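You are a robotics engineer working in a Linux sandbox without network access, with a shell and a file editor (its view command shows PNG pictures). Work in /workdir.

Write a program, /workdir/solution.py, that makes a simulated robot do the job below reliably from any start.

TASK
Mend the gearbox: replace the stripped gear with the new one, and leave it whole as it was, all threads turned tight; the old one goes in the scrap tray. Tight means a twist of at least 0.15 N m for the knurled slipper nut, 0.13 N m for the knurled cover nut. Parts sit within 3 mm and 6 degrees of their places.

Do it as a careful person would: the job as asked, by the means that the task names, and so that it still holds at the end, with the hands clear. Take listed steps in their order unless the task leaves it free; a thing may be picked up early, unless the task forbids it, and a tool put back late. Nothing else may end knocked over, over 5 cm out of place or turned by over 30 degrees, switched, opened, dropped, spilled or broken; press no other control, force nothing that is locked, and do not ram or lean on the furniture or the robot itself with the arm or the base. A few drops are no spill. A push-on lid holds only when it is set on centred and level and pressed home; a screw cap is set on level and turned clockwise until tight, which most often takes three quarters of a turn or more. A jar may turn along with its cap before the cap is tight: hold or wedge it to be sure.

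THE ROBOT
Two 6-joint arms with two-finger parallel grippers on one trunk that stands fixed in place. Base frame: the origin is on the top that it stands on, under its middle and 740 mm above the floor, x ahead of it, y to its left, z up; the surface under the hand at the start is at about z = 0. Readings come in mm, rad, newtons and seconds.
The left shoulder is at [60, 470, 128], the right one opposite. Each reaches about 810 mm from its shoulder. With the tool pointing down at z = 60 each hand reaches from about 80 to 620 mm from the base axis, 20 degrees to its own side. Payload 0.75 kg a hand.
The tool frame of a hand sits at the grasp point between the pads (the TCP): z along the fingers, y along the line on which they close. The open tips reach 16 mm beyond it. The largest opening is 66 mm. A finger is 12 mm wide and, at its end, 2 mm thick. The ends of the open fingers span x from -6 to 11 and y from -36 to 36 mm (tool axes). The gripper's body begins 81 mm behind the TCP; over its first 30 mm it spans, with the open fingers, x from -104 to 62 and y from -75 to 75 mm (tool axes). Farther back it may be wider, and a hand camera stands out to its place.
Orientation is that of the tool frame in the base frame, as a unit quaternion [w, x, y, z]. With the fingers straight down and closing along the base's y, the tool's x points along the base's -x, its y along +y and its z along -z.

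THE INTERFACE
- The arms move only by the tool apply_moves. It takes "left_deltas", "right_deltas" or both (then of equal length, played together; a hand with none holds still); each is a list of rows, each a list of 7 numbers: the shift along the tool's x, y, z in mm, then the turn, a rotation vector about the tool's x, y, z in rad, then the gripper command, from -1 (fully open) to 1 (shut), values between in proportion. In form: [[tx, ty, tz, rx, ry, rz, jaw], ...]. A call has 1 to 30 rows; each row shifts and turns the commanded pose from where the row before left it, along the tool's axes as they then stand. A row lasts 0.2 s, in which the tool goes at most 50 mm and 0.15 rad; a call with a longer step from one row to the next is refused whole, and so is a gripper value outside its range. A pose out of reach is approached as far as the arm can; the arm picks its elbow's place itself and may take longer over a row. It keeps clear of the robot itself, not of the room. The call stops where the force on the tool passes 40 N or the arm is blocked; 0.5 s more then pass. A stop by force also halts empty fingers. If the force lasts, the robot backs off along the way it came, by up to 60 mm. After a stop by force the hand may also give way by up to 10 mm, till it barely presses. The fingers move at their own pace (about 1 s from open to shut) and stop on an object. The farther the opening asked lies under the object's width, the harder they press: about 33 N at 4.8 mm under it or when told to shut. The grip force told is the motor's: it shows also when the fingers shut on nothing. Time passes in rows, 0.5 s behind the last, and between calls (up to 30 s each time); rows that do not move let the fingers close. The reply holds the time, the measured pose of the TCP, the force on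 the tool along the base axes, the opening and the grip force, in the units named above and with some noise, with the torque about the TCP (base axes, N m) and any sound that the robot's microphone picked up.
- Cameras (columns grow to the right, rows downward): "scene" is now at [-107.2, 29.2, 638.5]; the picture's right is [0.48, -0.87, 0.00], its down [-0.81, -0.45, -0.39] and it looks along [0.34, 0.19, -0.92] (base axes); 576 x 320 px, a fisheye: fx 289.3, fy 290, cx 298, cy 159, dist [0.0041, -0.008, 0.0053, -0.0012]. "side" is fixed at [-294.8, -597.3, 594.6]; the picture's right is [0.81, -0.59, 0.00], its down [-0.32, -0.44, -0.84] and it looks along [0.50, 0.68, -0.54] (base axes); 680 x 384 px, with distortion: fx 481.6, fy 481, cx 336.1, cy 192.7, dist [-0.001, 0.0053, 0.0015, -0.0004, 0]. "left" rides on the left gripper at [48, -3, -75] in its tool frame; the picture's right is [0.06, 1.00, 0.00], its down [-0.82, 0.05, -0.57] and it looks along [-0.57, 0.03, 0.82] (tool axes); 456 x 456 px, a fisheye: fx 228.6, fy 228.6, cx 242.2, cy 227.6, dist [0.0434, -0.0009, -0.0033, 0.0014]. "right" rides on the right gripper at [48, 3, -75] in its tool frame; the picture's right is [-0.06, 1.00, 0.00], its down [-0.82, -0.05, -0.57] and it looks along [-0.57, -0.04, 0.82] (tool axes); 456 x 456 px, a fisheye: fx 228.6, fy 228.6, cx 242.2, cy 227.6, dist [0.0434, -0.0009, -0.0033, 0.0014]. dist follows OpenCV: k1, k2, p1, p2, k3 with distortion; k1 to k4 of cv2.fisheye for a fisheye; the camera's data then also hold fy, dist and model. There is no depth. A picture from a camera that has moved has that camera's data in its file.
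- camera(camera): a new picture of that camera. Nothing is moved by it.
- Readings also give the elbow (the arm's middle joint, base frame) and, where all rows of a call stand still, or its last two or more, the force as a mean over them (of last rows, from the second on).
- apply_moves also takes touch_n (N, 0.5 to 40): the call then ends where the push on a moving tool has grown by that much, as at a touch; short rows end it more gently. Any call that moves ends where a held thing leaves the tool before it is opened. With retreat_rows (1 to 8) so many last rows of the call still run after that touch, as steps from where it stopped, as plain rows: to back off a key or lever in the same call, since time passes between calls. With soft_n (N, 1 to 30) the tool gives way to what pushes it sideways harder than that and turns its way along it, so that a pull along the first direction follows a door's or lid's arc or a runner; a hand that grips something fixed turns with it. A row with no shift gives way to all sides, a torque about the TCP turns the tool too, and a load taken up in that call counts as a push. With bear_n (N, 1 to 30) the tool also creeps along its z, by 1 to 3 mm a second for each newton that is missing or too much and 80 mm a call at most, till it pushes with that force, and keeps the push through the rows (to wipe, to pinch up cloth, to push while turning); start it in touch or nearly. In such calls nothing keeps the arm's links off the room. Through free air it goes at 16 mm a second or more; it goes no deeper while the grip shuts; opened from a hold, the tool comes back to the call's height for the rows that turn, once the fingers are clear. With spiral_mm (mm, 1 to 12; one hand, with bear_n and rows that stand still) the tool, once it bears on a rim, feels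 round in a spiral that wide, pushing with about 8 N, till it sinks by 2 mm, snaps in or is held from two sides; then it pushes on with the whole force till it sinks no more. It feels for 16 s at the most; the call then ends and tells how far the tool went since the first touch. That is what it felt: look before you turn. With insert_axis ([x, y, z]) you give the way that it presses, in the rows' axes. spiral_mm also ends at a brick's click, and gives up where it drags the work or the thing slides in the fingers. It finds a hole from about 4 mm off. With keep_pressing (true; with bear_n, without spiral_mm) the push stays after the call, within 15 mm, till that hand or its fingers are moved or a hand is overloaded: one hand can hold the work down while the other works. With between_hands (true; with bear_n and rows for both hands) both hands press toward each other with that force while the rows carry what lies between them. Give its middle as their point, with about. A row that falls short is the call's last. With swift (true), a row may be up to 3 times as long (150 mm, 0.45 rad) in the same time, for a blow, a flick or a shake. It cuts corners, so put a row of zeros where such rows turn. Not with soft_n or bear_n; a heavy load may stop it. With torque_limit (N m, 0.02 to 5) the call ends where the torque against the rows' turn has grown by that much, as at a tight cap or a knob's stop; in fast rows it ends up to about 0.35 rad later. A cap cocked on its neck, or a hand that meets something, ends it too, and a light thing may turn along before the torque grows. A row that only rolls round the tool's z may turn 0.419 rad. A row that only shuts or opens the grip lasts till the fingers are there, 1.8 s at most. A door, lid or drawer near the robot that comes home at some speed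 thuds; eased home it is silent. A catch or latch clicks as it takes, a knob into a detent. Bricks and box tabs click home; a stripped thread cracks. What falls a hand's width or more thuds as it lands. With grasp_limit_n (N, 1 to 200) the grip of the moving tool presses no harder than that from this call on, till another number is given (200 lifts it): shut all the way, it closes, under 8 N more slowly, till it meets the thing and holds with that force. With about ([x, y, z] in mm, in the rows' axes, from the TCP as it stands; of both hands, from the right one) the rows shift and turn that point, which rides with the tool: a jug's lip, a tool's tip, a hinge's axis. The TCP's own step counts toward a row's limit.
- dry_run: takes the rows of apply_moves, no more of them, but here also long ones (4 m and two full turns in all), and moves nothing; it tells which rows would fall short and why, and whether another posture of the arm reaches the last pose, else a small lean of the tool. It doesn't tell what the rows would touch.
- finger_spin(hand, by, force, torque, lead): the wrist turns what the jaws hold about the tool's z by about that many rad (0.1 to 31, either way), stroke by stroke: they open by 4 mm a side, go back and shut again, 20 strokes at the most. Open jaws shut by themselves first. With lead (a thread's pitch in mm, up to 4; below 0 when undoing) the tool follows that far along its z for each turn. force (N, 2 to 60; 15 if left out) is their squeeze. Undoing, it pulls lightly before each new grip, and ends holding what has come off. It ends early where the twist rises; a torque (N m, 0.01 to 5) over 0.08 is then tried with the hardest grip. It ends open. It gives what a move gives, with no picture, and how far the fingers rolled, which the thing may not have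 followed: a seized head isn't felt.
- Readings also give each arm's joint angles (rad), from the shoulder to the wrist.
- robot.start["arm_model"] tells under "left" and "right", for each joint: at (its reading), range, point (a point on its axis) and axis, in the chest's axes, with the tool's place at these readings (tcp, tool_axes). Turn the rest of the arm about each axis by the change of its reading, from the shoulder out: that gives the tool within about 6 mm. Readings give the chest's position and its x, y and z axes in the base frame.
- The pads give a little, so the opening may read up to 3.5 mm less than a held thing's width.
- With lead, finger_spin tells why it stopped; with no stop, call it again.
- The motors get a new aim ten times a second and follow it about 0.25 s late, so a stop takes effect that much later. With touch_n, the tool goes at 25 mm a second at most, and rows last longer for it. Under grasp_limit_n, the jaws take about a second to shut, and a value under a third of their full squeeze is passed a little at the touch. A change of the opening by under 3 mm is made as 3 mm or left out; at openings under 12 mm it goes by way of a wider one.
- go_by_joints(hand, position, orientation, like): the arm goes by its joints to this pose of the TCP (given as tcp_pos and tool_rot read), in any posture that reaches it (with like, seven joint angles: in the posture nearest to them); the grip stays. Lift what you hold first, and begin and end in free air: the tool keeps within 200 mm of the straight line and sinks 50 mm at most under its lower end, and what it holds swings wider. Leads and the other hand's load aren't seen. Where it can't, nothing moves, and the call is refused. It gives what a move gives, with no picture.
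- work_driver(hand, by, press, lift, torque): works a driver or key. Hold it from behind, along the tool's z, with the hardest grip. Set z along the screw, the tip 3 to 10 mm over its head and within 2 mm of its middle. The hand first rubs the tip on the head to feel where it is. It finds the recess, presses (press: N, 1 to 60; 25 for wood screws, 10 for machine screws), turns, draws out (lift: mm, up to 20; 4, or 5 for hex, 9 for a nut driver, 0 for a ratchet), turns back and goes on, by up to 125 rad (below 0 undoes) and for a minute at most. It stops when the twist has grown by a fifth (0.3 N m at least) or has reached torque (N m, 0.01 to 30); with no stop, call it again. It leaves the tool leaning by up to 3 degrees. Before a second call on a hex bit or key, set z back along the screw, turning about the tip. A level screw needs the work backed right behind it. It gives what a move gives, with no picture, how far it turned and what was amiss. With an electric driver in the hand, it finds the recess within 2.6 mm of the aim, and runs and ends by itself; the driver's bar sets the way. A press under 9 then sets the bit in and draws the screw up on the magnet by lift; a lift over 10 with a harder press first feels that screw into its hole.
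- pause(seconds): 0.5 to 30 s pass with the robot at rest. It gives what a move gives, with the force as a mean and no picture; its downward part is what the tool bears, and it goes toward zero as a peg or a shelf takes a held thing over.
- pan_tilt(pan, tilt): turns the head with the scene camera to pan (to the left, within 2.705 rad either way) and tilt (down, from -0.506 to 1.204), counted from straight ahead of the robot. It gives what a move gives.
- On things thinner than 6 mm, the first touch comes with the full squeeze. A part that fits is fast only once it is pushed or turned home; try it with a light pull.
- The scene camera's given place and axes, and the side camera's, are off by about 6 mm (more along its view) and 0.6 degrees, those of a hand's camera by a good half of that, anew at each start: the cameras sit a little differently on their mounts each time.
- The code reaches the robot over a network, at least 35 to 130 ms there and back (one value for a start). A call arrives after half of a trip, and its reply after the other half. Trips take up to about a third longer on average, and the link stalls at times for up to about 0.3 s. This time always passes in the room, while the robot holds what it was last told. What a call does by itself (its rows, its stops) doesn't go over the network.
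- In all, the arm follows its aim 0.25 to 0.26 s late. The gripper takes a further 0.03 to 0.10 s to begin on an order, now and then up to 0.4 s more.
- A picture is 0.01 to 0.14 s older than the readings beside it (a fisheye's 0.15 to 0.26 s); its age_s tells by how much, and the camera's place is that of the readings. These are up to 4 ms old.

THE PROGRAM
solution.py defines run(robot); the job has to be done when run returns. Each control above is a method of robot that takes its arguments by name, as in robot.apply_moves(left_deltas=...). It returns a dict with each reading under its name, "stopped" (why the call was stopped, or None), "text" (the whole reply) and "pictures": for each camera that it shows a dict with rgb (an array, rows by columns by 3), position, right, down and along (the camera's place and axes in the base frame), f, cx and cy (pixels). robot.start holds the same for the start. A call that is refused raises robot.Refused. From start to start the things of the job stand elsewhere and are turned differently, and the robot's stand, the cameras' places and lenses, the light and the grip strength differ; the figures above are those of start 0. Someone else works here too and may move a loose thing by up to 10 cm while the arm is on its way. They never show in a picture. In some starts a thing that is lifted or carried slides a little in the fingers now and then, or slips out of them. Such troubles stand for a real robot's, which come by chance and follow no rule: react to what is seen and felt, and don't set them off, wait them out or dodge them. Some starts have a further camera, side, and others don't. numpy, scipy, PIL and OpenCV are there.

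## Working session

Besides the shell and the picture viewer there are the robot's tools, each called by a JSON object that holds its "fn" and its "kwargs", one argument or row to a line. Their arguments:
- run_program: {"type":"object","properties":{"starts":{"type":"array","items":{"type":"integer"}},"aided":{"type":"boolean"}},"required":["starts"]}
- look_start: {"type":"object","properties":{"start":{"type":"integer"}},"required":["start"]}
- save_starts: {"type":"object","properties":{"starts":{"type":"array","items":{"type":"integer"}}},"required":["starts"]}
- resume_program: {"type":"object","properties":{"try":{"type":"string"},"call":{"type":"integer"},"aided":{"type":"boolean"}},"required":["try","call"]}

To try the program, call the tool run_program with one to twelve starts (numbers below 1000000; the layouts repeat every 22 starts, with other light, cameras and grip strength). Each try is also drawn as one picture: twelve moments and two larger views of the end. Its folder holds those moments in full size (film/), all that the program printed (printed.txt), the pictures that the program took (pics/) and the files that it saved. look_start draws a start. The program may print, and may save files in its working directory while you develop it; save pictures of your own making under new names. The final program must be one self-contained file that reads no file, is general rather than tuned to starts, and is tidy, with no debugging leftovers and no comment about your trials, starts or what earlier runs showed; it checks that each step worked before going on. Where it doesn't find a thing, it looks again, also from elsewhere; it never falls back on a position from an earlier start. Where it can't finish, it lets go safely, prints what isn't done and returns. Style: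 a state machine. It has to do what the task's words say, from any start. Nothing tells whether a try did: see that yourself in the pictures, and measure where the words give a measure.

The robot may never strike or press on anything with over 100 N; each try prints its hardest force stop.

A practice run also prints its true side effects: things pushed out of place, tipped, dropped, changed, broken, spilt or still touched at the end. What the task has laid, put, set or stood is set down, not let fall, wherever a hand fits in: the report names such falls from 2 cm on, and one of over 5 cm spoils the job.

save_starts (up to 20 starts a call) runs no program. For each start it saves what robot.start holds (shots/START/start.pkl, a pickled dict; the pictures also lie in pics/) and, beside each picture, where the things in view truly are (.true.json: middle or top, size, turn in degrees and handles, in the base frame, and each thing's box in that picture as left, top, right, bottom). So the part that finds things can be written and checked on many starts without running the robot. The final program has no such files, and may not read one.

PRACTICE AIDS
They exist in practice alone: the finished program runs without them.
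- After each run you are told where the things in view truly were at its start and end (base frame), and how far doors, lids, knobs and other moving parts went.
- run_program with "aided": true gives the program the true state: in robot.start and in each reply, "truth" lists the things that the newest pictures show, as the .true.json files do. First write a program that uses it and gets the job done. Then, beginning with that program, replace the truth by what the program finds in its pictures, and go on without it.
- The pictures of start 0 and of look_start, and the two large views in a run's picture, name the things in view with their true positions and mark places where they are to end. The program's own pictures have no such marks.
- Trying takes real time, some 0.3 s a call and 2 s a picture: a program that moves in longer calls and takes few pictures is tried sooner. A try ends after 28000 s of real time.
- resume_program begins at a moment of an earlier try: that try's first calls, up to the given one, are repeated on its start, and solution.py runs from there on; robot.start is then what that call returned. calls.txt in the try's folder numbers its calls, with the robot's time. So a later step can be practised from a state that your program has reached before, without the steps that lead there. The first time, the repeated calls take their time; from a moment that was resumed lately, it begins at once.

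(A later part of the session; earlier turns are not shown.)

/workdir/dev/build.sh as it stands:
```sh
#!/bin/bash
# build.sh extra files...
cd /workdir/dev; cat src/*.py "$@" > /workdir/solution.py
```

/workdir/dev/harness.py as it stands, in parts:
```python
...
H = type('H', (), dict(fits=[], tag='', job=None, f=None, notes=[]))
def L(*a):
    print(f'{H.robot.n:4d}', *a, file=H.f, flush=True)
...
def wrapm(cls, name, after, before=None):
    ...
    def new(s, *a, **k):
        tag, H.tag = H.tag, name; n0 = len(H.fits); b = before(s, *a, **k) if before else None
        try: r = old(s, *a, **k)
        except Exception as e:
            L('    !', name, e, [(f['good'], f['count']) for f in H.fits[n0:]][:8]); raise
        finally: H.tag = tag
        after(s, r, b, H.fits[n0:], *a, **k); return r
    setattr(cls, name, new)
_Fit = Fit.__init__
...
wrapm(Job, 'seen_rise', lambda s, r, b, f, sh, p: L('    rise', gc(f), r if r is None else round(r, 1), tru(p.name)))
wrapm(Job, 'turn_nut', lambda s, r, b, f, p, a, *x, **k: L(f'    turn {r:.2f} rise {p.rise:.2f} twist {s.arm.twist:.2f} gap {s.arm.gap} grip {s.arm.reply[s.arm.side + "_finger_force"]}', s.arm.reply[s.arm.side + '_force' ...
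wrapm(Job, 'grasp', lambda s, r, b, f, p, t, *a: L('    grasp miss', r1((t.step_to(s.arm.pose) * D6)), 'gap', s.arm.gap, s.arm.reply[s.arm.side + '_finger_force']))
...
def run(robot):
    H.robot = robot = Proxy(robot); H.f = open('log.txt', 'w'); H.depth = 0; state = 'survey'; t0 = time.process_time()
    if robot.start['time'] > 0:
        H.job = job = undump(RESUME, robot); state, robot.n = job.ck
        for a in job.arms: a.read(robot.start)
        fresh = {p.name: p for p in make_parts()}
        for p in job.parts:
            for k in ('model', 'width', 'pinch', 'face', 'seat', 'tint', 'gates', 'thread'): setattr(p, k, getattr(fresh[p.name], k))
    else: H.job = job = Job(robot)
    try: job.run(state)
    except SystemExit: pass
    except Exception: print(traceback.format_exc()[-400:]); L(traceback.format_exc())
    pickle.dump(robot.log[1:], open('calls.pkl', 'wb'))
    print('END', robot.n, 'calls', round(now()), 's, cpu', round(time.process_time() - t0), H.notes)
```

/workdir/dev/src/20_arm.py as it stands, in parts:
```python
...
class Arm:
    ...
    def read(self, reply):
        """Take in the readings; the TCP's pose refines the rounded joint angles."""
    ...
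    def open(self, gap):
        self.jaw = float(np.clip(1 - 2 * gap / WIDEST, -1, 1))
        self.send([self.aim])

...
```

{"fn": "run_program", "kwargs": {
  "starts": [45,47,26,27,32,33,34,36,59,41,43,40],
  "aided": true
}}

```text
start 45: the program ran to its end; ended at 246 s after 115 calls; force stops 0; side effects: cover nut is still touched; picture: runs/035_start45/film.png
truly, at the start (base frame, mm): gearbox case middle [201.0, 67.0, 65.0], turned -101.0 degrees; new gear middle [121.0, 309.0, 12.0], turned -76.0 degrees; clutch cover middle [197.0, 45.0, 102.0], turned -101.0 degrees; knurled cover nut middle [190.0, 9.0, 105.0], turned -101.0 degrees; scrap tray top [180.0, -191.0, 4.0], turned -65.0 degrees; leaflet middle [396.0, 21.0, 133.0], turned -95.0 degrees; scrap tray middle [180.0, -191.0, 14.0], turned -65.0 degrees; ribbed board middle [133.0, 262.0, 7.0], turned -76.0 degrees; sensor plug middle [285.0, 535.0, 6.0], turned 90.0 degrees; sensor lead middle [388.0, 556.0, 3.0]; sensor plug middle [285.0, 577.0, 6.0], turned 90.0 degrees
truly, at the end (base frame, mm): gearbox case middle [201.0, 67.0, 65.0], turned -101.0 degrees; new gear middle [121.0, 309.0, 12.0], turned -76.0 degrees; clutch cover middle [197.0, 45.0, 102.0], turned -101.0 degrees; knurled cover nut middle [190.0, 6.0, 153.0], turned -155.0 degrees; scrap tray top [180.0, -191.0, 4.0], turned -65.0 degrees; leaflet middle [396.0, 21.0, 133.0], turned -95.0 degrees; scrap tray middle [180.0, -191.0, 14.0], turned -65.0 degrees; ribbed board middle [133.0, 262.0, 7.0], turned -76.0 degrees
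'pose'].tilt / DEG:.1f} gap {s.arm.gap} foot {s.foot(p):.1f}", 'ASKEW' * p.askew, tru(p.name)), lambda s, sh, p: p.held)
                                                                                                                                                                                                  ~~~~~~~~^~~~~~~~~
TypeError: can't multiply sequence by non-int of type 'numpy.bool'

END 115 calls 246 s, cpu 10 []

start 47: the program ran to its end; ended at 262 s after 133 calls; force stops 0; side effects: cover nut is still touched; picture: runs/035_start47/film.png
truly, at the start (base frame, mm): gearbox case middle [182.0, 32.0, 65.0], turned -101.0 degrees; new gear middle [115.0, 300.0, 12.0], turned -89.0 degrees; clutch cover middle [178.0, 10.0, 102.0], turned -101.0 degrees; knurled cover nut middle [171.0, -26.0, 105.0], turned -101.0 degrees; scrap tray top [135.0, -229.0, 4.0], turned -112.0 degrees; leaflet middle [361.0, -29.0, 133.0], turned -89.0 degrees; scrap tray middle [135.0, -229.0, 14.0], turned -112.0 degrees; ribbed board middle [116.0, 252.0, 7.0], turned -89.0 degrees
truly, at the end (base frame, mm): gearbox case middle [182.0, 32.0, 65.0], turned -101.0 degrees; new gear middle [115.0, 300.0, 12.0], turned -89.0 degrees; clutch cover middle [178.0, 10.0, 102.0], turned -101.0 degrees; knurled cover nut middle [172.0, -28.0, 154.0], turned 3.0 degrees; scrap tray top [135.0, -229.0, 4.0], turned -112.0 degrees; leaflet middle [361.0, -29.0, 133.0], turned -89.0 degrees; scrap tray middle [135.0, -229.0, 14.0], turned -112.0 degrees; sensor plug middle [235.0, 485.0, 6.0], turned 90.0 degrees; sensor lead middle [338.0, 506.0, 3.0]; sensor plug middle [235.0, 527.0, 6.0], turned 90.0 degrees; blue phase plug middle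 [232.0, 571.0, 6.0], turned 90.0 degrees; ribbed board middle [116.0, 252.0, 7.0], turned -89.0 degrees; blue phase lead middle [338.0, 592.0, 3.0]; blue phase plug middle [232.0, 613.0, 6.0], turned 90.0 degrees
'pose'].tilt / DEG:.1f} gap {s.arm.gap} foot {s.foot(p):.1f}", 'ASKEW' * p.askew, tru(p.name)), lambda s, sh, p: p.held)
                                                                                                                                                                                                  ~~~~~~~~^~~~~~~~~
TypeError: can't multiply sequence by non-int of type 'numpy.bool'

END 133 calls 261 s, cpu 10 []

start 26: the program ran to its end; ended at 321 s after 178 calls; force stops 0; side effects: cover nut is still touched; picture: runs/035_start26/film.png
truly, at the start (base frame, mm): gearbox case middle [183.0, -38.0, 65.0], turned -114.0 degrees; new gear middle [176.0, 324.0, 12.0], turned -95.0 degrees; clutch cover middle [174.0, -58.0, 102.0], turned -114.0 degrees; knurled cover nut middle [159.0, -92.0, 105.0], turned -114.0 degrees; scrap tray top [193.0, -251.0, 4.0], turned -79.0 degrees; sensor lead middle [388.0, 556.0, 3.0]; sensor plug middle [284.0, 535.0, 6.0], turned 90.0 degrees; sensor plug middle [284.0, 577.0, 6.0], turned 90.0 degrees; blue phase lead middle [388.0, 643.0, 3.0]; blue phase plug middle [282.0, 621.0, 6.0], turned 90.0 degrees; scrap tray middle [193.0, -251.0, 14.0], turned -79.0 degrees; blue phase plug middle [282.0, 663.0, 6.0], turned 90.0 degrees; ribbed board middle [172.0, 276.0, 7.0], turned -95.0 degrees; leaflet middle [422.0, 79.0, 133.0], turned -87.0 degrees
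truly, at the end (base frame, mm): gearbox case middle [183.0, -38.0, 65.0], turned -114.0 degrees; new gear middle [176.0, 324.0, 12.0], turned -95.0 degrees; clutch cover middle [174.0, -58.0, 102.0], turned -114.0 degrees; knurled cover nut middle [158.0, -93.0, 152.0], turned -68.0 degrees; scrap tray top [193.0, -251.0, 4.0], turned -79.0 degrees; scrap tray middle [193.0, -251.0, 14.0], turned -79.0 degrees; sensor plug middle [284.0, 535.0, 6.0], turned 90.0 degrees; ribbed board middle [172.0, 276.0, 7.0], turned -95.0 degrees; leaflet middle [422.0, 79.0, 133.0], turned -87.0 degrees; sensor plug middle [284.0, 577.0, 6.0], turned 90.0 degrees; sensor lead middle [388.0, 556.0, 3.0]; blue phase plug middle [282.0, 621.0, 6.0], turned 90.0 degrees; blue phase plug middle [282.0, 663.0, 6.0], turned 90.0 degrees; blue phase lead middle [388.0, 643.0, 3.0]
'pose'].tilt / DEG:.1f} gap {s.arm.gap} foot {s.foot(p):.1f}", 'ASKEW' * p.askew, tru(p.name)), lambda s, sh, p: p.held)
                                                                                                                                                                                                  ~~~~~~~~^~~~~~~~~
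TypeError: can't multiply sequence by non-int of type 'numpy.bool'

END 178 calls 321 s, cpu 12 []

start 27: the program ran to its end; ended at 338 s after 185 calls; force stops 0; side effects: cover nut is still touched; picture: runs/035_start27/film.png
truly, at the start (base frame, mm): gearbox case middle [390.0, -72.0, 65.0], turned 114.0 degrees; new gear middle [403.0, -373.0, 12.0], turned 94.0 degrees; clutch cover middle [381.0, -52.0, 102.0], turned 114.0 degrees; knurled cover nut middle [366.0, -18.0, 105.0], turned 114.0 degrees; scrap tray top [362.0, 215.0, 4.0], turned 77.0 degrees; leaflet middle [173.0, -110.0, 133.0], turned 88.0 degrees; ribbed board middle [400.0, -325.0, 7.0], turned 94.0 degrees; scrap tray middle [362.0, 215.0, 14.0], turned 77.0 degrees; sensor plug middle [265.0, -585.0, 6.0], turned -90.0 degrees
truly, at the end (base frame, mm): gearbox case middle [387.0, -72.0, 65.0], turned 117.0 degrees; new gear middle [403.0, -373.0, 12.0], turned 94.0 degrees; clutch cover middle [377.0, -53.0, 102.0], turned 117.0 degrees; knurled cover nut middle [360.0, -20.0, 155.0], turned -179.0 degrees; scrap tray top [362.0, 215.0, 4.0], turned 77.0 degrees; leaflet middle [173.0, -110.0, 133.0], turned 88.0 degrees; scrap tray middle [362.0, 215.0, 14.0], turned 77.0 degrees; ribbed board middle [400.0, -325.0, 7.0], turned 94.0 degrees
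'pose'].tilt / DEG:.1f} gap {s.arm.gap} foot {s.foot(p):.1f}", 'ASKEW' * p.askew, tru(p.name)), lambda s, sh, p: p.held)
                                                                                                                                                                                                  ~~~~~~~~^~~~~~~~~
TypeError: can't multiply sequence by non-int of type 'numpy.bool'

END 185 calls 337 s, cpu 12 []

start 32: the program ran to its end; ended at 262 s after 119 calls; force stops 0; side effects: cover nut is still touched; picture: runs/035_start32/film.png
truly, at the start (base frame, mm): gearbox case middle [192.0, -12.0, 65.0], turned -61.0 degrees; new gear middle [171.0, 240.0, 12.0], turned -85.0 degrees; clutch cover middle [203.0, -31.0, 102.0], turned -61.0 degrees; knurled cover nut middle [221.0, -64.0, 105.0], turned -61.0 degrees; scrap tray top [216.0, -298.0, 4.0], turned -111.0 degrees; leaflet middle [431.0, -66.0, 133.0], turned -94.0 degrees; ribbed board middle [175.0, 192.0, 7.0], turned -85.0 degrees; scrap tray middle [216.0, -298.0, 14.0], turned -111.0 degrees
truly, at the end (base frame, mm): gearbox case middle [191.0, -13.0, 65.0], turned -61.0 degrees; new gear middle [171.0, 240.0, 12.0], turned -85.0 degrees; clutch cover middle [202.0, -33.0, 102.0], turned -61.0 degrees; knurled cover nut middle [220.0, -63.0, 154.0], turned -113.0 degrees; scrap tray top [216.0, -298.0, 4.0], turned -111.0 degrees; leaflet middle [431.0, -66.0, 133.0], turned -94.0 degrees; sensor plug middle [285.0, 435.0, 6.0], turned 90.0 degrees; sensor plug middle [285.0, 477.0, 6.0], turned 90.0 degrees; scrap tray middle [216.0, -298.0, 14.0], turned -111.0 degrees; sensor lead middle [388.0, 456.0, 3.0]; blue phase plug middle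 [282.0, 521.0, 6.0], turned 90.0 degrees; ribbed board middle [175.0, 192.0, 7.0], turned -85.0 degrees; blue phase plug middle [282.0, 563.0, 6.0], turned 90.0 degrees; blue phase lead middle [388.0, 542.0, 3.0]; motor test rig middle [370.0, 770.0, 27.0], turned -90.0 degrees
'pose'].tilt / DEG:.1f} gap {s.arm.gap} foot {s.foot(p):.1f}", 'ASKEW' * p.askew, tru(p.name)), lambda s, sh, p: p.held)
                                                                                                                                                                                                  ~~~~~~~~^~~~~~~~~
TypeError: can't multiply sequence by non-int of type 'numpy.bool'

END 119 calls 261 s, cpu 11 []

start 33: the program ran to its end; ended at 265 s after 129 calls; force stops 0; side effects: cover nut is still touched; picture: runs/035_start33/film.png
truly, at the start (base frame, mm): gearbox case middle [383.0, -10.0, 65.0], turned 72.0 degrees; new gear middle [395.0, -380.0, 12.0], turned 86.0 degrees; clutch cover middle [390.0, 11.0, 102.0], turned 72.0 degrees; knurled cover nut middle [402.0, 46.0, 105.0], turned 72.0 degrees; scrap tray top [420.0, 199.0, 4.0], turned 74.0 degrees; leaflet middle [174.0, -138.0, 133.0], turned 89.0 degrees; scrap tray middle [420.0, 199.0, 14.0], turned 74.0 degrees; ribbed board middle [398.0, -332.0, 7.0], turned 86.0 degrees
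truly, at the end (base frame, mm): gearbox case middle [383.0, -10.0, 65.0], turned 72.0 degrees; new gear middle [395.0, -380.0, 12.0], turned 86.0 degrees; clutch cover middle [390.0, 11.0, 102.0], turned 72.0 degrees; knurled cover nut middle [402.0, 45.0, 154.0], turned 10.0 degrees; scrap tray top [420.0, 199.0, 4.0], turned 74.0 degrees; scrap tray middle [420.0, 199.0, 14.0], turned 74.0 degrees; ribbed board middle [398.0, -332.0, 7.0], turned 86.0 degrees; leaflet middle [174.0, -138.0, 133.0], turned 89.0 degrees; sensor plug middle [265.0, -585.0, 6.0], turned -90.0 degrees; sensor plug middle [265.0, -627.0, 6.0], turned -90.0 degrees; sensor lead middle [161.0, -606.0, 3.0]; blue phase plug middle [268.0, -671.0, 6.0], turned -90.0 degrees; blue phase plug middle [268.0, -713.0, 6.0], turned -90.0 degrees; blue phase lead middle [162.0, -692.0, 3.0]
'pose'].tilt / DEG:.1f} gap {s.arm.gap} foot {s.foot(p):.1f}", 'ASKEW' * p.askew, tru(p.name)), lambda s, sh, p: p.held)
                                                                                                                                                                                                  ~~~~~~~~^~~~~~~~~
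TypeError: can't multiply sequence by non-int of type 'numpy.bool'

END 129 calls 265 s, cpu 11 []

start 34: the program ran to its end; ended at 250 s after 114 calls; force stops 0; side effects: cover nut is still touched; picture: runs/035_start34/film.png
truly, at the start (base frame, mm): gearbox case middle [194.0, -41.0, 65.0], turned -98.0 degrees; new gear middle [122.0, 297.0, 12.0], turned -90.0 degrees; clutch cover middle [190.0, -63.0, 102.0], turned -98.0 degrees; knurled cover nut middle [185.0, -100.0, 105.0], turned -98.0 degrees; scrap tray top [157.0, -236.0, 4.0], turned -83.0 degrees; sensor lead middle [338.0, 506.0, 3.0]; blue phase lead middle [338.0, 592.0, 3.0]; sensor plug middle [235.0, 485.0, 6.0], turned 90.0 degrees; sensor plug middle [235.0, 527.0, 6.0], turned 90.0 degrees; blue phase plug middle [232.0, 571.0, 6.0], turned 90.0 degrees; blue phase plug middle [232.0, 613.0, 6.0], turned 90.0 degrees; scrap tray middle [157.0, -236.0, 14.0], turned -83.0 degrees; motor test rig middle [320.0, 820.0, 27.0], turned -90.0 degrees; wiring chart middle [549.0, 820.0, 133.0], turned -90.0 degrees; leaflet middle [380.0, -19.0, 133.0], turned -91.0 degrees; ribbed board middle [122.0, 249.0, 7.0], turned -90.0 degrees
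truly, at the end (base frame, mm): gearbox case middle [194.0, -41.0, 65.0], turned -98.0 degrees; new gear middle [122.0, 297.0, 12.0], turned -90.0 degrees; clutch cover middle [190.0, -63.0, 102.0], turned -98.0 degrees; knurled cover nut middle [185.0, -100.0, 152.0], turned -150.0 degrees; scrap tray top [157.0, -236.0, 4.0], turned -83.0 degrees; scrap tray middle [157.0, -236.0, 14.0], turned -83.0 degrees; leaflet middle [380.0, -19.0, 133.0], turned -91.0 degrees; sensor plug middle [235.0, 485.0, 6.0], turned 90.0 degrees; sensor lead middle [338.0, 506.0, 3.0]; sensor plug middle [235.0, 527.0, 6.0], turned 90.0 degrees; blue phase plug middle [232.0, 571.0, 6.0], turned 90.0 degrees; blue phase lead middle [338.0, 592.0, 3.0]; ribbed board middle [122.0, 249.0, 7.0], turned -90.0 degrees; blue phase plug middle [232.0, 613.0, 6.0], turned 90.0 degrees
'pose'].tilt / DEG:.1f} gap {s.arm.gap} foot {s.foot(p):.1f}", 'ASKEW' * p.askew, tru(p.name)), lambda s, sh, p: p.held)
                                                                                                                                                                                                  ~~~~~~~~^~~~~~~~~
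TypeError: can't multiply sequence by non-int of type 'numpy.bool'

END 114 calls 250 s, cpu 11 []

start 36: the program ran to its end; ended at 244 s after 111 calls; force stops 0; side effects: cover nut is still touched; picture: runs/035_start36/film.png
truly, at the start (base frame, mm): gearbox case middle [183.0, 59.0, 65.0], turned -55.0 degrees; new gear middle [144.0, 320.0, 12.0], turned -82.0 degrees; clutch cover middle [195.0, 40.0, 102.0], turned -55.0 degrees; knurled cover nut middle [216.0, 10.0, 105.0], turned -55.0 degrees; scrap tray top [201.0, -241.0, 4.0], turned -85.0 degrees; leaflet middle [417.0, 81.0, 133.0], turned -83.0 degrees; scrap tray middle [201.0, -241.0, 14.0], turned -85.0 degrees; ribbed board middle [151.0, 273.0, 7.0], turned -82.0 degrees; sensor plug middle [284.0, 535.0, 6.0], turned 90.0 degrees
truly, at the end (base frame, mm): gearbox case middle [183.0, 59.0, 65.0], turned -55.0 degrees; new gear middle [144.0, 320.0, 12.0], turned -82.0 degrees; clutch cover middle [196.0, 41.0, 102.0], turned -55.0 degrees; knurled cover nut middle [217.0, 11.0, 153.0], turned -111.0 degrees; scrap tray top [201.0, -241.0, 4.0], turned -85.0 degrees; leaflet middle [417.0, 81.0, 133.0], turned -83.0 degrees; scrap tray middle [201.0, -241.0, 14.0], turned -85.0 degrees; ribbed board middle [151.0, 273.0, 7.0], turned -82.0 degrees
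'pose'].tilt / DEG:.1f} gap {s.arm.gap} foot {s.foot(p):.1f}", 'ASKEW' * p.askew, tru(p.name)), lambda s, sh, p: p.held)
                                                                                                                                                                                                  ~~~~~~~~^~~~~~~~~
TypeError: can't multiply sequence by non-int of type 'numpy.bool'

END 111 calls 243 s, cpu 11 []

start 59: the program ran to its end; ended at 333 s after 175 calls; force stops 0; side effects: cover nut is still touched; picture: runs/035_start59/film.png
truly, at the start (base frame, mm): gearbox case middle [175.0, 32.0, 65.0], turned -100.0 degrees; new gear middle [123.0, 292.0, 12.0], turned -89.0 degrees; clutch cover middle [171.0, 11.0, 102.0], turned -100.0 degrees; knurled cover nut middle [165.0, -26.0, 105.0], turned -100.0 degrees; scrap tray top [181.0, -259.0, 4.0], turned -87.0 degrees; leaflet middle [375.0, -37.0, 133.0], turned -84.0 degrees; scrap tray middle [181.0, -259.0, 14.0], turned -87.0 degrees; ribbed board middle [124.0, 244.0, 7.0], turned -89.0 degrees
truly, at the end (base frame, mm): gearbox case middle [175.0, 32.0, 65.0], turned -100.0 degrees; new gear middle [123.0, 292.0, 12.0], turned -89.0 degrees; clutch cover middle [171.0, 11.0, 102.0], turned -100.0 degrees; knurled cover nut middle [164.0, -26.0, 154.0], turned -44.0 degrees; scrap tray top [181.0, -259.0, 4.0], turned -87.0 degrees; leaflet middle [375.0, -37.0, 133.0], turned -84.0 degrees; sensor plug middle [235.0, 485.0, 6.0], turned 90.0 degrees; scrap tray middle [181.0, -259.0, 14.0], turned -87.0 degrees; sensor lead middle [338.0, 506.0, 3.0]; sensor plug middle [235.0, 527.0, 6.0], turned 90.0 degrees; ribbed board middle [124.0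, 244.0, 7.0], turned -89.0 degrees; blue phase plug middle [232.0, 571.0, 6.0], turned 90.0 degrees; blue phase lead middle [338.0, 592.0, 3.0]; blue phase plug middle [232.0, 613.0, 6.0], turned 90.0 degrees
'pose'].tilt / DEG:.1f} gap {s.arm.gap} foot {s.foot(p):.1f}", 'ASKEW' * p.askew, tru(p.name)), lambda s, sh, p: p.held)
                                                                                                                                                                                                  ~~~~~~~~^~~~~~~~~
TypeError: can't multiply sequence by non-int of type 'numpy.bool'

END 175 calls 333 s, cpu 11 []

start 41: the program ran to its end; ended at 392 s after 214 calls; force stops 0; side effects: cover nut is still touched; picture: runs/035_start41/film.png
truly, at the start (base frame, mm): gearbox case middle [191.0, 9.0, 65.0], turned -123.0 degrees; new gear middle [181.0, 304.0, 12.0], turned -88.0 degrees; clutch cover middle [179.0, -10.0, 102.0], turned -123.0 degrees; knurled cover nut middle [159.0, -41.0, 105.0], turned -123.0 degrees; scrap tray top [145.0, -249.0, 4.0], turned -106.0 degrees; leaflet middle [429.0, 42.0, 133.0], turned -92.0 degrees; scrap tray middle [145.0, -249.0, 14.0], turned -106.0 degrees; ribbed board middle [183.0, 256.0, 7.0], turned -88.0 degrees
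truly, at the end (base frame, mm): gearbox case middle [189.0, 9.0, 65.0], turned -124.0 degrees; new gear middle [181.0, 304.0, 12.0], turned -88.0 degrees; clutch cover middle [179.0, -10.0, 102.0], turned -124.0 degrees; knurled cover nut middle [155.0, -38.0, 153.0], turned -38.0 degrees; scrap tray top [145.0, -249.0, 4.0], turned -106.0 degrees; scrap tray middle [145.0, -249.0, 14.0], turned -106.0 degrees; leaflet middle [429.0, 42.0, 133.0], turned -92.0 degrees; ribbed board middle [183.0, 256.0, 7.0], turned -88.0 degrees
'pose'].tilt / DEG:.1f} gap {s.arm.gap} foot {s.foot(p):.1f}", 'ASKEW' * p.askew, tru(p.name)), lambda s, sh, p: p.held)
                                                                                                                                                                                                  ~~~~~~~~^~~~~~~~~
TypeError: can't multiply sequence by non-int of type 'numpy.bool'

END 214 calls 392 s, cpu 14 []

start 43: the program ran to its end; ended at 248 s after 118 calls; force stops 0; side effects: cover nut is still touched; picture: runs/035_start43/film.png
truly, at the start (base frame, mm): gearbox case middle [206.0, 8.0, 65.0], turned -52.0 degrees; new gear middle [174.0, 315.0, 12.0], turned -87.0 degrees; clutch cover middle [219.0, -9.0, 102.0], turned -52.0 degrees; knurled cover nut middle [242.0, -38.0, 105.0], turned -52.0 degrees; scrap tray top [156.0, -211.0, 4.0], turned -112.0 degrees; leaflet middle [431.0, 18.0, 133.0], turned -88.0 degrees; scrap tray middle [156.0, -211.0, 14.0], turned -112.0 degrees; ribbed board middle [177.0, 267.0, 7.0], turned -87.0 degrees
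truly, at the end (base frame, mm): gearbox case middle [206.0, 8.0, 65.0], turned -52.0 degrees; new gear middle [174.0, 315.0, 12.0], turned -87.0 degrees; clutch cover middle [219.0, -9.0, 102.0], turned -52.0 degrees; knurled cover nut middle [243.0, -39.0, 157.0], turned -111.0 degrees; scrap tray top [156.0, -211.0, 4.0], turned -112.0 degrees; leaflet middle [431.0, 18.0, 133.0], turned -88.0 degrees; scrap tray middle [156.0, -211.0, 14.0], turned -112.0 degrees; ribbed board middle [177.0, 267.0, 7.0], turned -87.0 degrees
'pose'].tilt / DEG:.1f} gap {s.arm.gap} foot {s.foot(p):.1f}", 'ASKEW' * p.askew, tru(p.name)), lambda s, sh, p: p.held)
                                                                                                                                                                                                  ~~~~~~~~^~~~~~~~~
TypeError: can't multiply sequence by non-int of type 'numpy.bool'

END 118 calls 248 s, cpu 10 []

start 40: the program ran to its end; ended at 240 s after 111 calls; force stops 0; side effects: cover nut is still touched; picture: runs/035_start40/film.png
truly, at the start (base frame, mm): gearbox case middle [168.0, 18.0, 65.0], turned -63.0 degrees; new gear middle [182.0, 316.0, 12.0], turned -87.0 degrees; clutch cover middle [178.0, -1.0, 102.0], turned -63.0 degrees; knurled cover nut middle [195.0, -34.0, 105.0], turned -63.0 degrees; scrap tray top [165.0, -236.0, 4.0], turned -101.0 degrees; leaflet middle [419.0, 81.0, 133.0], turned -92.0 degrees; scrap tray middle [165.0, -236.0, 14.0], turned -101.0 degrees; ribbed board middle [184.0, 268.0, 7.0], turned -87.0 degrees
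truly, at the end (base frame, mm): gearbox case middle [167.0, 18.0, 65.0], turned -63.0 degrees; new gear middle [182.0, 316.0, 12.0], turned -87.0 degrees; clutch cover middle [178.0, -1.0, 102.0], turned -63.0 degrees; knurled cover nut middle [195.0, -34.0, 157.0], turned -139.0 degrees; scrap tray top [165.0, -236.0, 4.0], turned -101.0 degrees; scrap tray middle [165.0, -236.0, 14.0], turned -101.0 degrees; leaflet middle [419.0, 81.0, 133.0], turned -92.0 degrees; sensor plug middle [285.0, 535.0, 6.0], turned 90.0 degrees; ribbed board middle [184.0, 268.0, 7.0], turned -87.0 degrees; sensor plug middle [285.0, 577.0, 6.0], turned 90.0 degrees; sensor lead middle [388.0, 556.0, 3.0]; blue phase plug middle [282.0, 621.0, 6.0], turned 90.0 degrees; blue phase lead middle [388.0, 642.0, 3.0]; blue phase plug middle [282.0, 663.0, 6.0], turned 90.0 degrees
'pose'].tilt / DEG:.1f} gap {s.arm.gap} foot {s.foot(p):.1f}", 'ASKEW' * p.askew, tru(p.name)), lambda s, sh, p: p.held)
                                                                                                                                                                                                  ~~~~~~~~^~~~~~~~~
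TypeError: can't multiply sequence by non-int of type 'numpy.bool'

END 111 calls 240 s, cpu 11 []
```

```bash
cd /workdir/dev; python - <<'EOF'
p='harness.py'; s=open(p).read()
s=s.replace("        after(s, r, b, H.fits[n0:], *a, **k); return r\n","        try: after(s, r, b, H.fits[n0:], *a, **k)\n        except Exception as e: L('    LOGERR', name, repr(e))\n        return r\n")
s=s.replace("'ASKEW' * p.askew","'ASKEW' * bool(p.askew)").replace("'stall' * s.arm.stalled","'stall' * bool(s.arm.stalled)")
s=s.replace("print(traceback.format_exc()[-400:])","print(traceback.format_exc()[-120:])")
open(p,'w').write(s)
EOF
cd /workdir/runs; for d in 035_*; do echo $d $(grep -c . $d/log.txt) $(grep -E "TROUBLE|!!| ! " $d/log.txt | head -3); grep -E "^ *[0-9]+ +(refine|gearbox|board|tray|leaflet) " $d/log.txt | tail -5 | cut -c6- | tr -s ' ' | tr '\n' ' '; echo; done; sed -n 25,70p 035_start27/log.txt | cut -c1-150
```

```text
035_start26 110
 refine 0.48 ['[1.3 0.6 -0.5 -3.0 -0.3 1.2]', '[-0.8 -0.3 0.7 2.0 -0.0 0.6]']  gearbox [-1.5 0.3 -0.3]  board [0.1 0.3 179.7]  tray [-1.7 0.8 -0.2]  leaflet [0.5 -0.4 0.2] 
035_start27 97
 refine 0.43 ['[-0.9 0.3 -0.2 2.6 0.1 1.5]', '[-1.4 -0.2 0.5 3.1 -0.0 0.9]']  gearbox [1.1 -1.0 -0.2]  board [-1.8 0.2 179.5]  tray [-0.1 -0.9 0.1]  leaflet [-4.7 1.4 0.6] 
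035_start32 82
 refine 0.43 ['[1.1 0.3 -0.1 -1.1 -0.4 -2.9]', '[-0.7 0.1 0.3 0.3 2.8 1.3]']  gearbox [-5.5 -1.6 -0.3]  board [-2.2 -1.7 -1.3]  tray [-9.5 -2.4 179.4]  leaflet [-3.8 -1.6 0.0] 
035_start33 79
 refine 0.42 ['[0.1 -0.4 0.8 0.2 -0.1 -0.7]', '[-0.9 -0.2 0.2 2.3 0.9 0.1]']  gearbox [-2.7 0.3 -0.5]  board [-3.8 1.2 0.2]  tray [-3.9 0.4 0.5]  leaflet [2.6 -0.9 0.4] 
035_start34 79
 refine 0.42 ['[-0.5 0.3 -0.2 1.7 0.9 1.7]', '[0.4 -0.3 0.5 -0.9 -0.2 0.4]']  gearbox [-3.0 -1.4 -0.0]  board [-1.6 -1.8 -0.0]  tray [-1.4 -0.9 -0.6]  leaflet [-2.6 -2.7 -2.0] 
035_start36 80
 refine 0.45 ['[0.6 0.0 0.3 -0.0 -0.1 1.6]', '[-0.7 -0.2 0.3 0.7 2.3 2.7]']  gearbox [-4.1 -0.5 -0.9]  board [-1.9 -0.2 -0.6]  tray [-6.4 0.8 -0.9]  leaflet [0.0 -4.4 -1.4] 
035_start40 79
 refine 0.46 ['[-0.5 -0.1 0.4 0.4 1.2 -4.2]', '[-0.3 -0.2 0.7 2.3 -0.2 3.5]']  gearbox [-4.5 1.2 0.9]  board [-5.7 -0.2 180.0]  tray [-2.1 -0.0 -179.8]  leaflet [-2.5 1.2 0.5] 
035_start41 127
 refine 0.43 ['[1.0 0.4 -0.0 -2.4 -1.7 -0.5]', '[-0.8 -0.4 0.6 2.2 -1.2 1.3]']  gearbox [3.5 0.4 0.2]  board [4.3 0.0 179.8]  tray [3.3 -0.6 180.0]  leaflet [7.6 -3.4 -0.2] 
035_start43 79
 refine 0.43 ['[-1.2 0.2 0.1 2.7 1.1 1.6]', '[1.2 0.1 0.2 -2.0 -1.3 -2.5]']  gearbox [-1.9 -2.4 0.8]  board [-4.0 -3.5 -179.9]  tray [0.9 -4.3 179.9]  leaflet [-0.6 -0.7 0.6] 
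035_start45 82
 refine 0.43 ['[-0.7 0.1 0.6 1.1 -0.6 3.9]', '[-0.3 -0.1 -0.0 0.9 -0.8 -1.8]']  gearbox [1.9 -0.9 0.8]  board [1.3 -1.7 -0.0]  tray [3.9 -0.7 0.1]  leaflet [4.6 1.8 1.2] 
035_start47 89
 refine 0.46 ['[0.0 0.2 -0.0 0.6 -0.5 1.0]', '[1.0 0.0 0.6 -2.7 -0.8 2.5]']  gearbox [-1.1 -2.3 0.5]  board [-1.3 -3.0 -180.0]  tray [-1.1 -2.8 179.7]  leaflet [1.1 -5.2 -1.6] 
035_start59 110
 refine 0.4 ['[0.0 -0.3 0.4 0.6 -1.6 0.1]', '[0.0 -0.0 0.1 -0.5 -0.3 2.2]']  gearbox [2.1 -0.1 -0.1]  board [3.4 -0.2 -0.3]  tray [1.5 -1.1 -0.7]  leaflet [6.7 2.9 0.6] 
  48       tint [256. 256. 256.] 0.015
  51       tint [256. 256. 256.] 0.015
  51 == unscrew cover nut t=107
  54     box 91/97 [0.6 0.5 -0.1] z0.0 T[390, -72] y114 t
  56     box 79/91 [0.8 -0.2 0.2] z0.1 T[390, -72] y114 t
  60     grasp miss [-0.3 -0.1 -0.1 -0.1 -0.2 0.2] gap 18.6 31.6
  61     turn 3.00 rise 0.48 twist -0.05 gap 18.6 grip 32.2 [-2.0, -2.0, -0.5] 
  64     box 78/89 [-0.2 0.0 0.2] z0.0 T[390, -72] y114 t
  67     grasp miss [0.1 0.2 1.2 0.0 -0.1 -0.0] gap 18.6 18.5
  68     turn 3.00 rise 0.96 twist 0.01 gap 18.6 grip 19.2 [-4.0, -3.7, 0.2] 
  71     box 75/89 [-0.1 -0.1 0.0] z0.1 T[390, -72] y114 t
  76     grasp miss [-1.0 0.3 0.8 -0.0 -0.1 0.0] gap 19.1 18.1
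  77     turn 3.00 rise 1.43 twist -0.04 gap 18.9 grip 18.0 [6.7, 10.1, 7.6] 
  80     box 75/88 [-0.1 -0.1 0.4] z0.1 T[390, -72] y115 t
  83     grasp miss [-0.8 0.0 -0.6 0.1 0.1 0.0] gap 19.1 17.1
  84     turn 3.00 rise 1.91 twist -0.04 gap 19.1 grip 17.3 [7.8, 14.2, 6.2] 
  87     box 77/89 [-0.9 0.1 0.2] z0.1 T[389, -72] y115 t
  92     grasp miss [0.3 -0.4 -0.1 -0.2 -0.1 -0.2] gap 18.9 19.0
  93     turn 3.00 rise 2.39 twist 0.03 gap 18.6 grip 18.8 [-9.2, -12.3, -4.0] 
  96     box 74/90 [-0.3 -0.2 0.3] z0.0 T[389, -72] y115 t
 104     grasp miss [0.3 -0.2 0.6 -0.0 -0.1 0.1] gap 18.9 19.2
 105     turn 3.00 rise 2.87 twist -0.03 gap 18.9 grip 18.2 [10.5, 16.0, 6.7] 
 108     box 81/91 [-0.3 -0.0 -0.0] z0.1 T[389, -72] y115 t
 116     grasp miss [-0.1 0.3 0.4 0.0 -0.1 -0.3] gap 19.1 17.9
 117     turn 3.00 rise 3.34 twist 0.02 gap 19.1 grip 17.8 [2.8, 4.7, 0.3] 
 118     press -7.0 -> -0.2  [5.4, 9.1, -1.8]
 121     box 83/92 [-0.5 -0.1 0.4] z0.1 T[388, -72] y116 t
 127     grasp miss [0.1 0.0 -1.4 -0.0 -0.2 0.1] gap 18.9 18.1
 128     turn 3.00 rise 3.82 twist 0.00 gap 18.9 grip 18.3 [0.3, 2.2, -0.3] 
 129     press -7.0 -> 0.1  [11.4, 17.9, -0.5]
 132     box 84/92 [-0.1 0.2 0.2] z0.1 T[388, -72] y116 t
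 138     grasp miss [0.1 -0.0 0.3 -0.0 -0.1 -0.1] gap 18.9 17.4
 139     turn 3.00 rise 4.30 twist -0.02 gap 18.9 grip 17.8 [-1.2, -1.4, -0.6] 
 140     press -7.0 -> -0.0  [0.6, 1.7, -5.3]
 143     box 82/90 [-0.6 -0.2 0.1] z0.1 T[388, -72] y116 t
 150     grasp miss [-0.6 0.3 0.5 -0.1 -0.1 0.1] gap 19.1 17.3
 151     turn 3.00 rise 4.78 twist 0.02 gap 19.1 grip 17.8 [-6.6, -8.5, 0.8] 
 152     press -7.0 -> -0.1  [10.0, 15.1, 3.0]
 155     box 80/92 [0.2 0.2 0.2] z0.0 T[388, -72] y116 t
 158     grasp miss [-0.2 -0.2 -0.9 0.1 0.2 -0.2] gap 19.1 17.9
 159     turn 3.00 rise 5.25 twist 0.00 gap 19.1 grip 17.5 [-1.5, -2.5, 0.1] 
 160     press -7.0 -> 0.0  [8.1, 12.3, -0.5]
 163     box 81/92 [-0.5 -0.1 -0.0] z0.1 T[388, -72] y116 t
 171     grasp miss [-1.0 0.1 -1.0 0.2 0.1 -0.4] gap 18.6 17.4
 172     turn 3.00 rise 5.73 twist -0.02 gap 18.6 grip 17.1 [-5.1, -6.3, 0.8] 
 173     press -7.0 -> -0.1  [-1.4, -2.2, -4.2]
```

```bash
cd /workdir/dev; ./build.sh devlib.py harness.py; python -c "import ast;ast.parse(open('/workdir/solution.py').read())"
```

```text
(no output)
```

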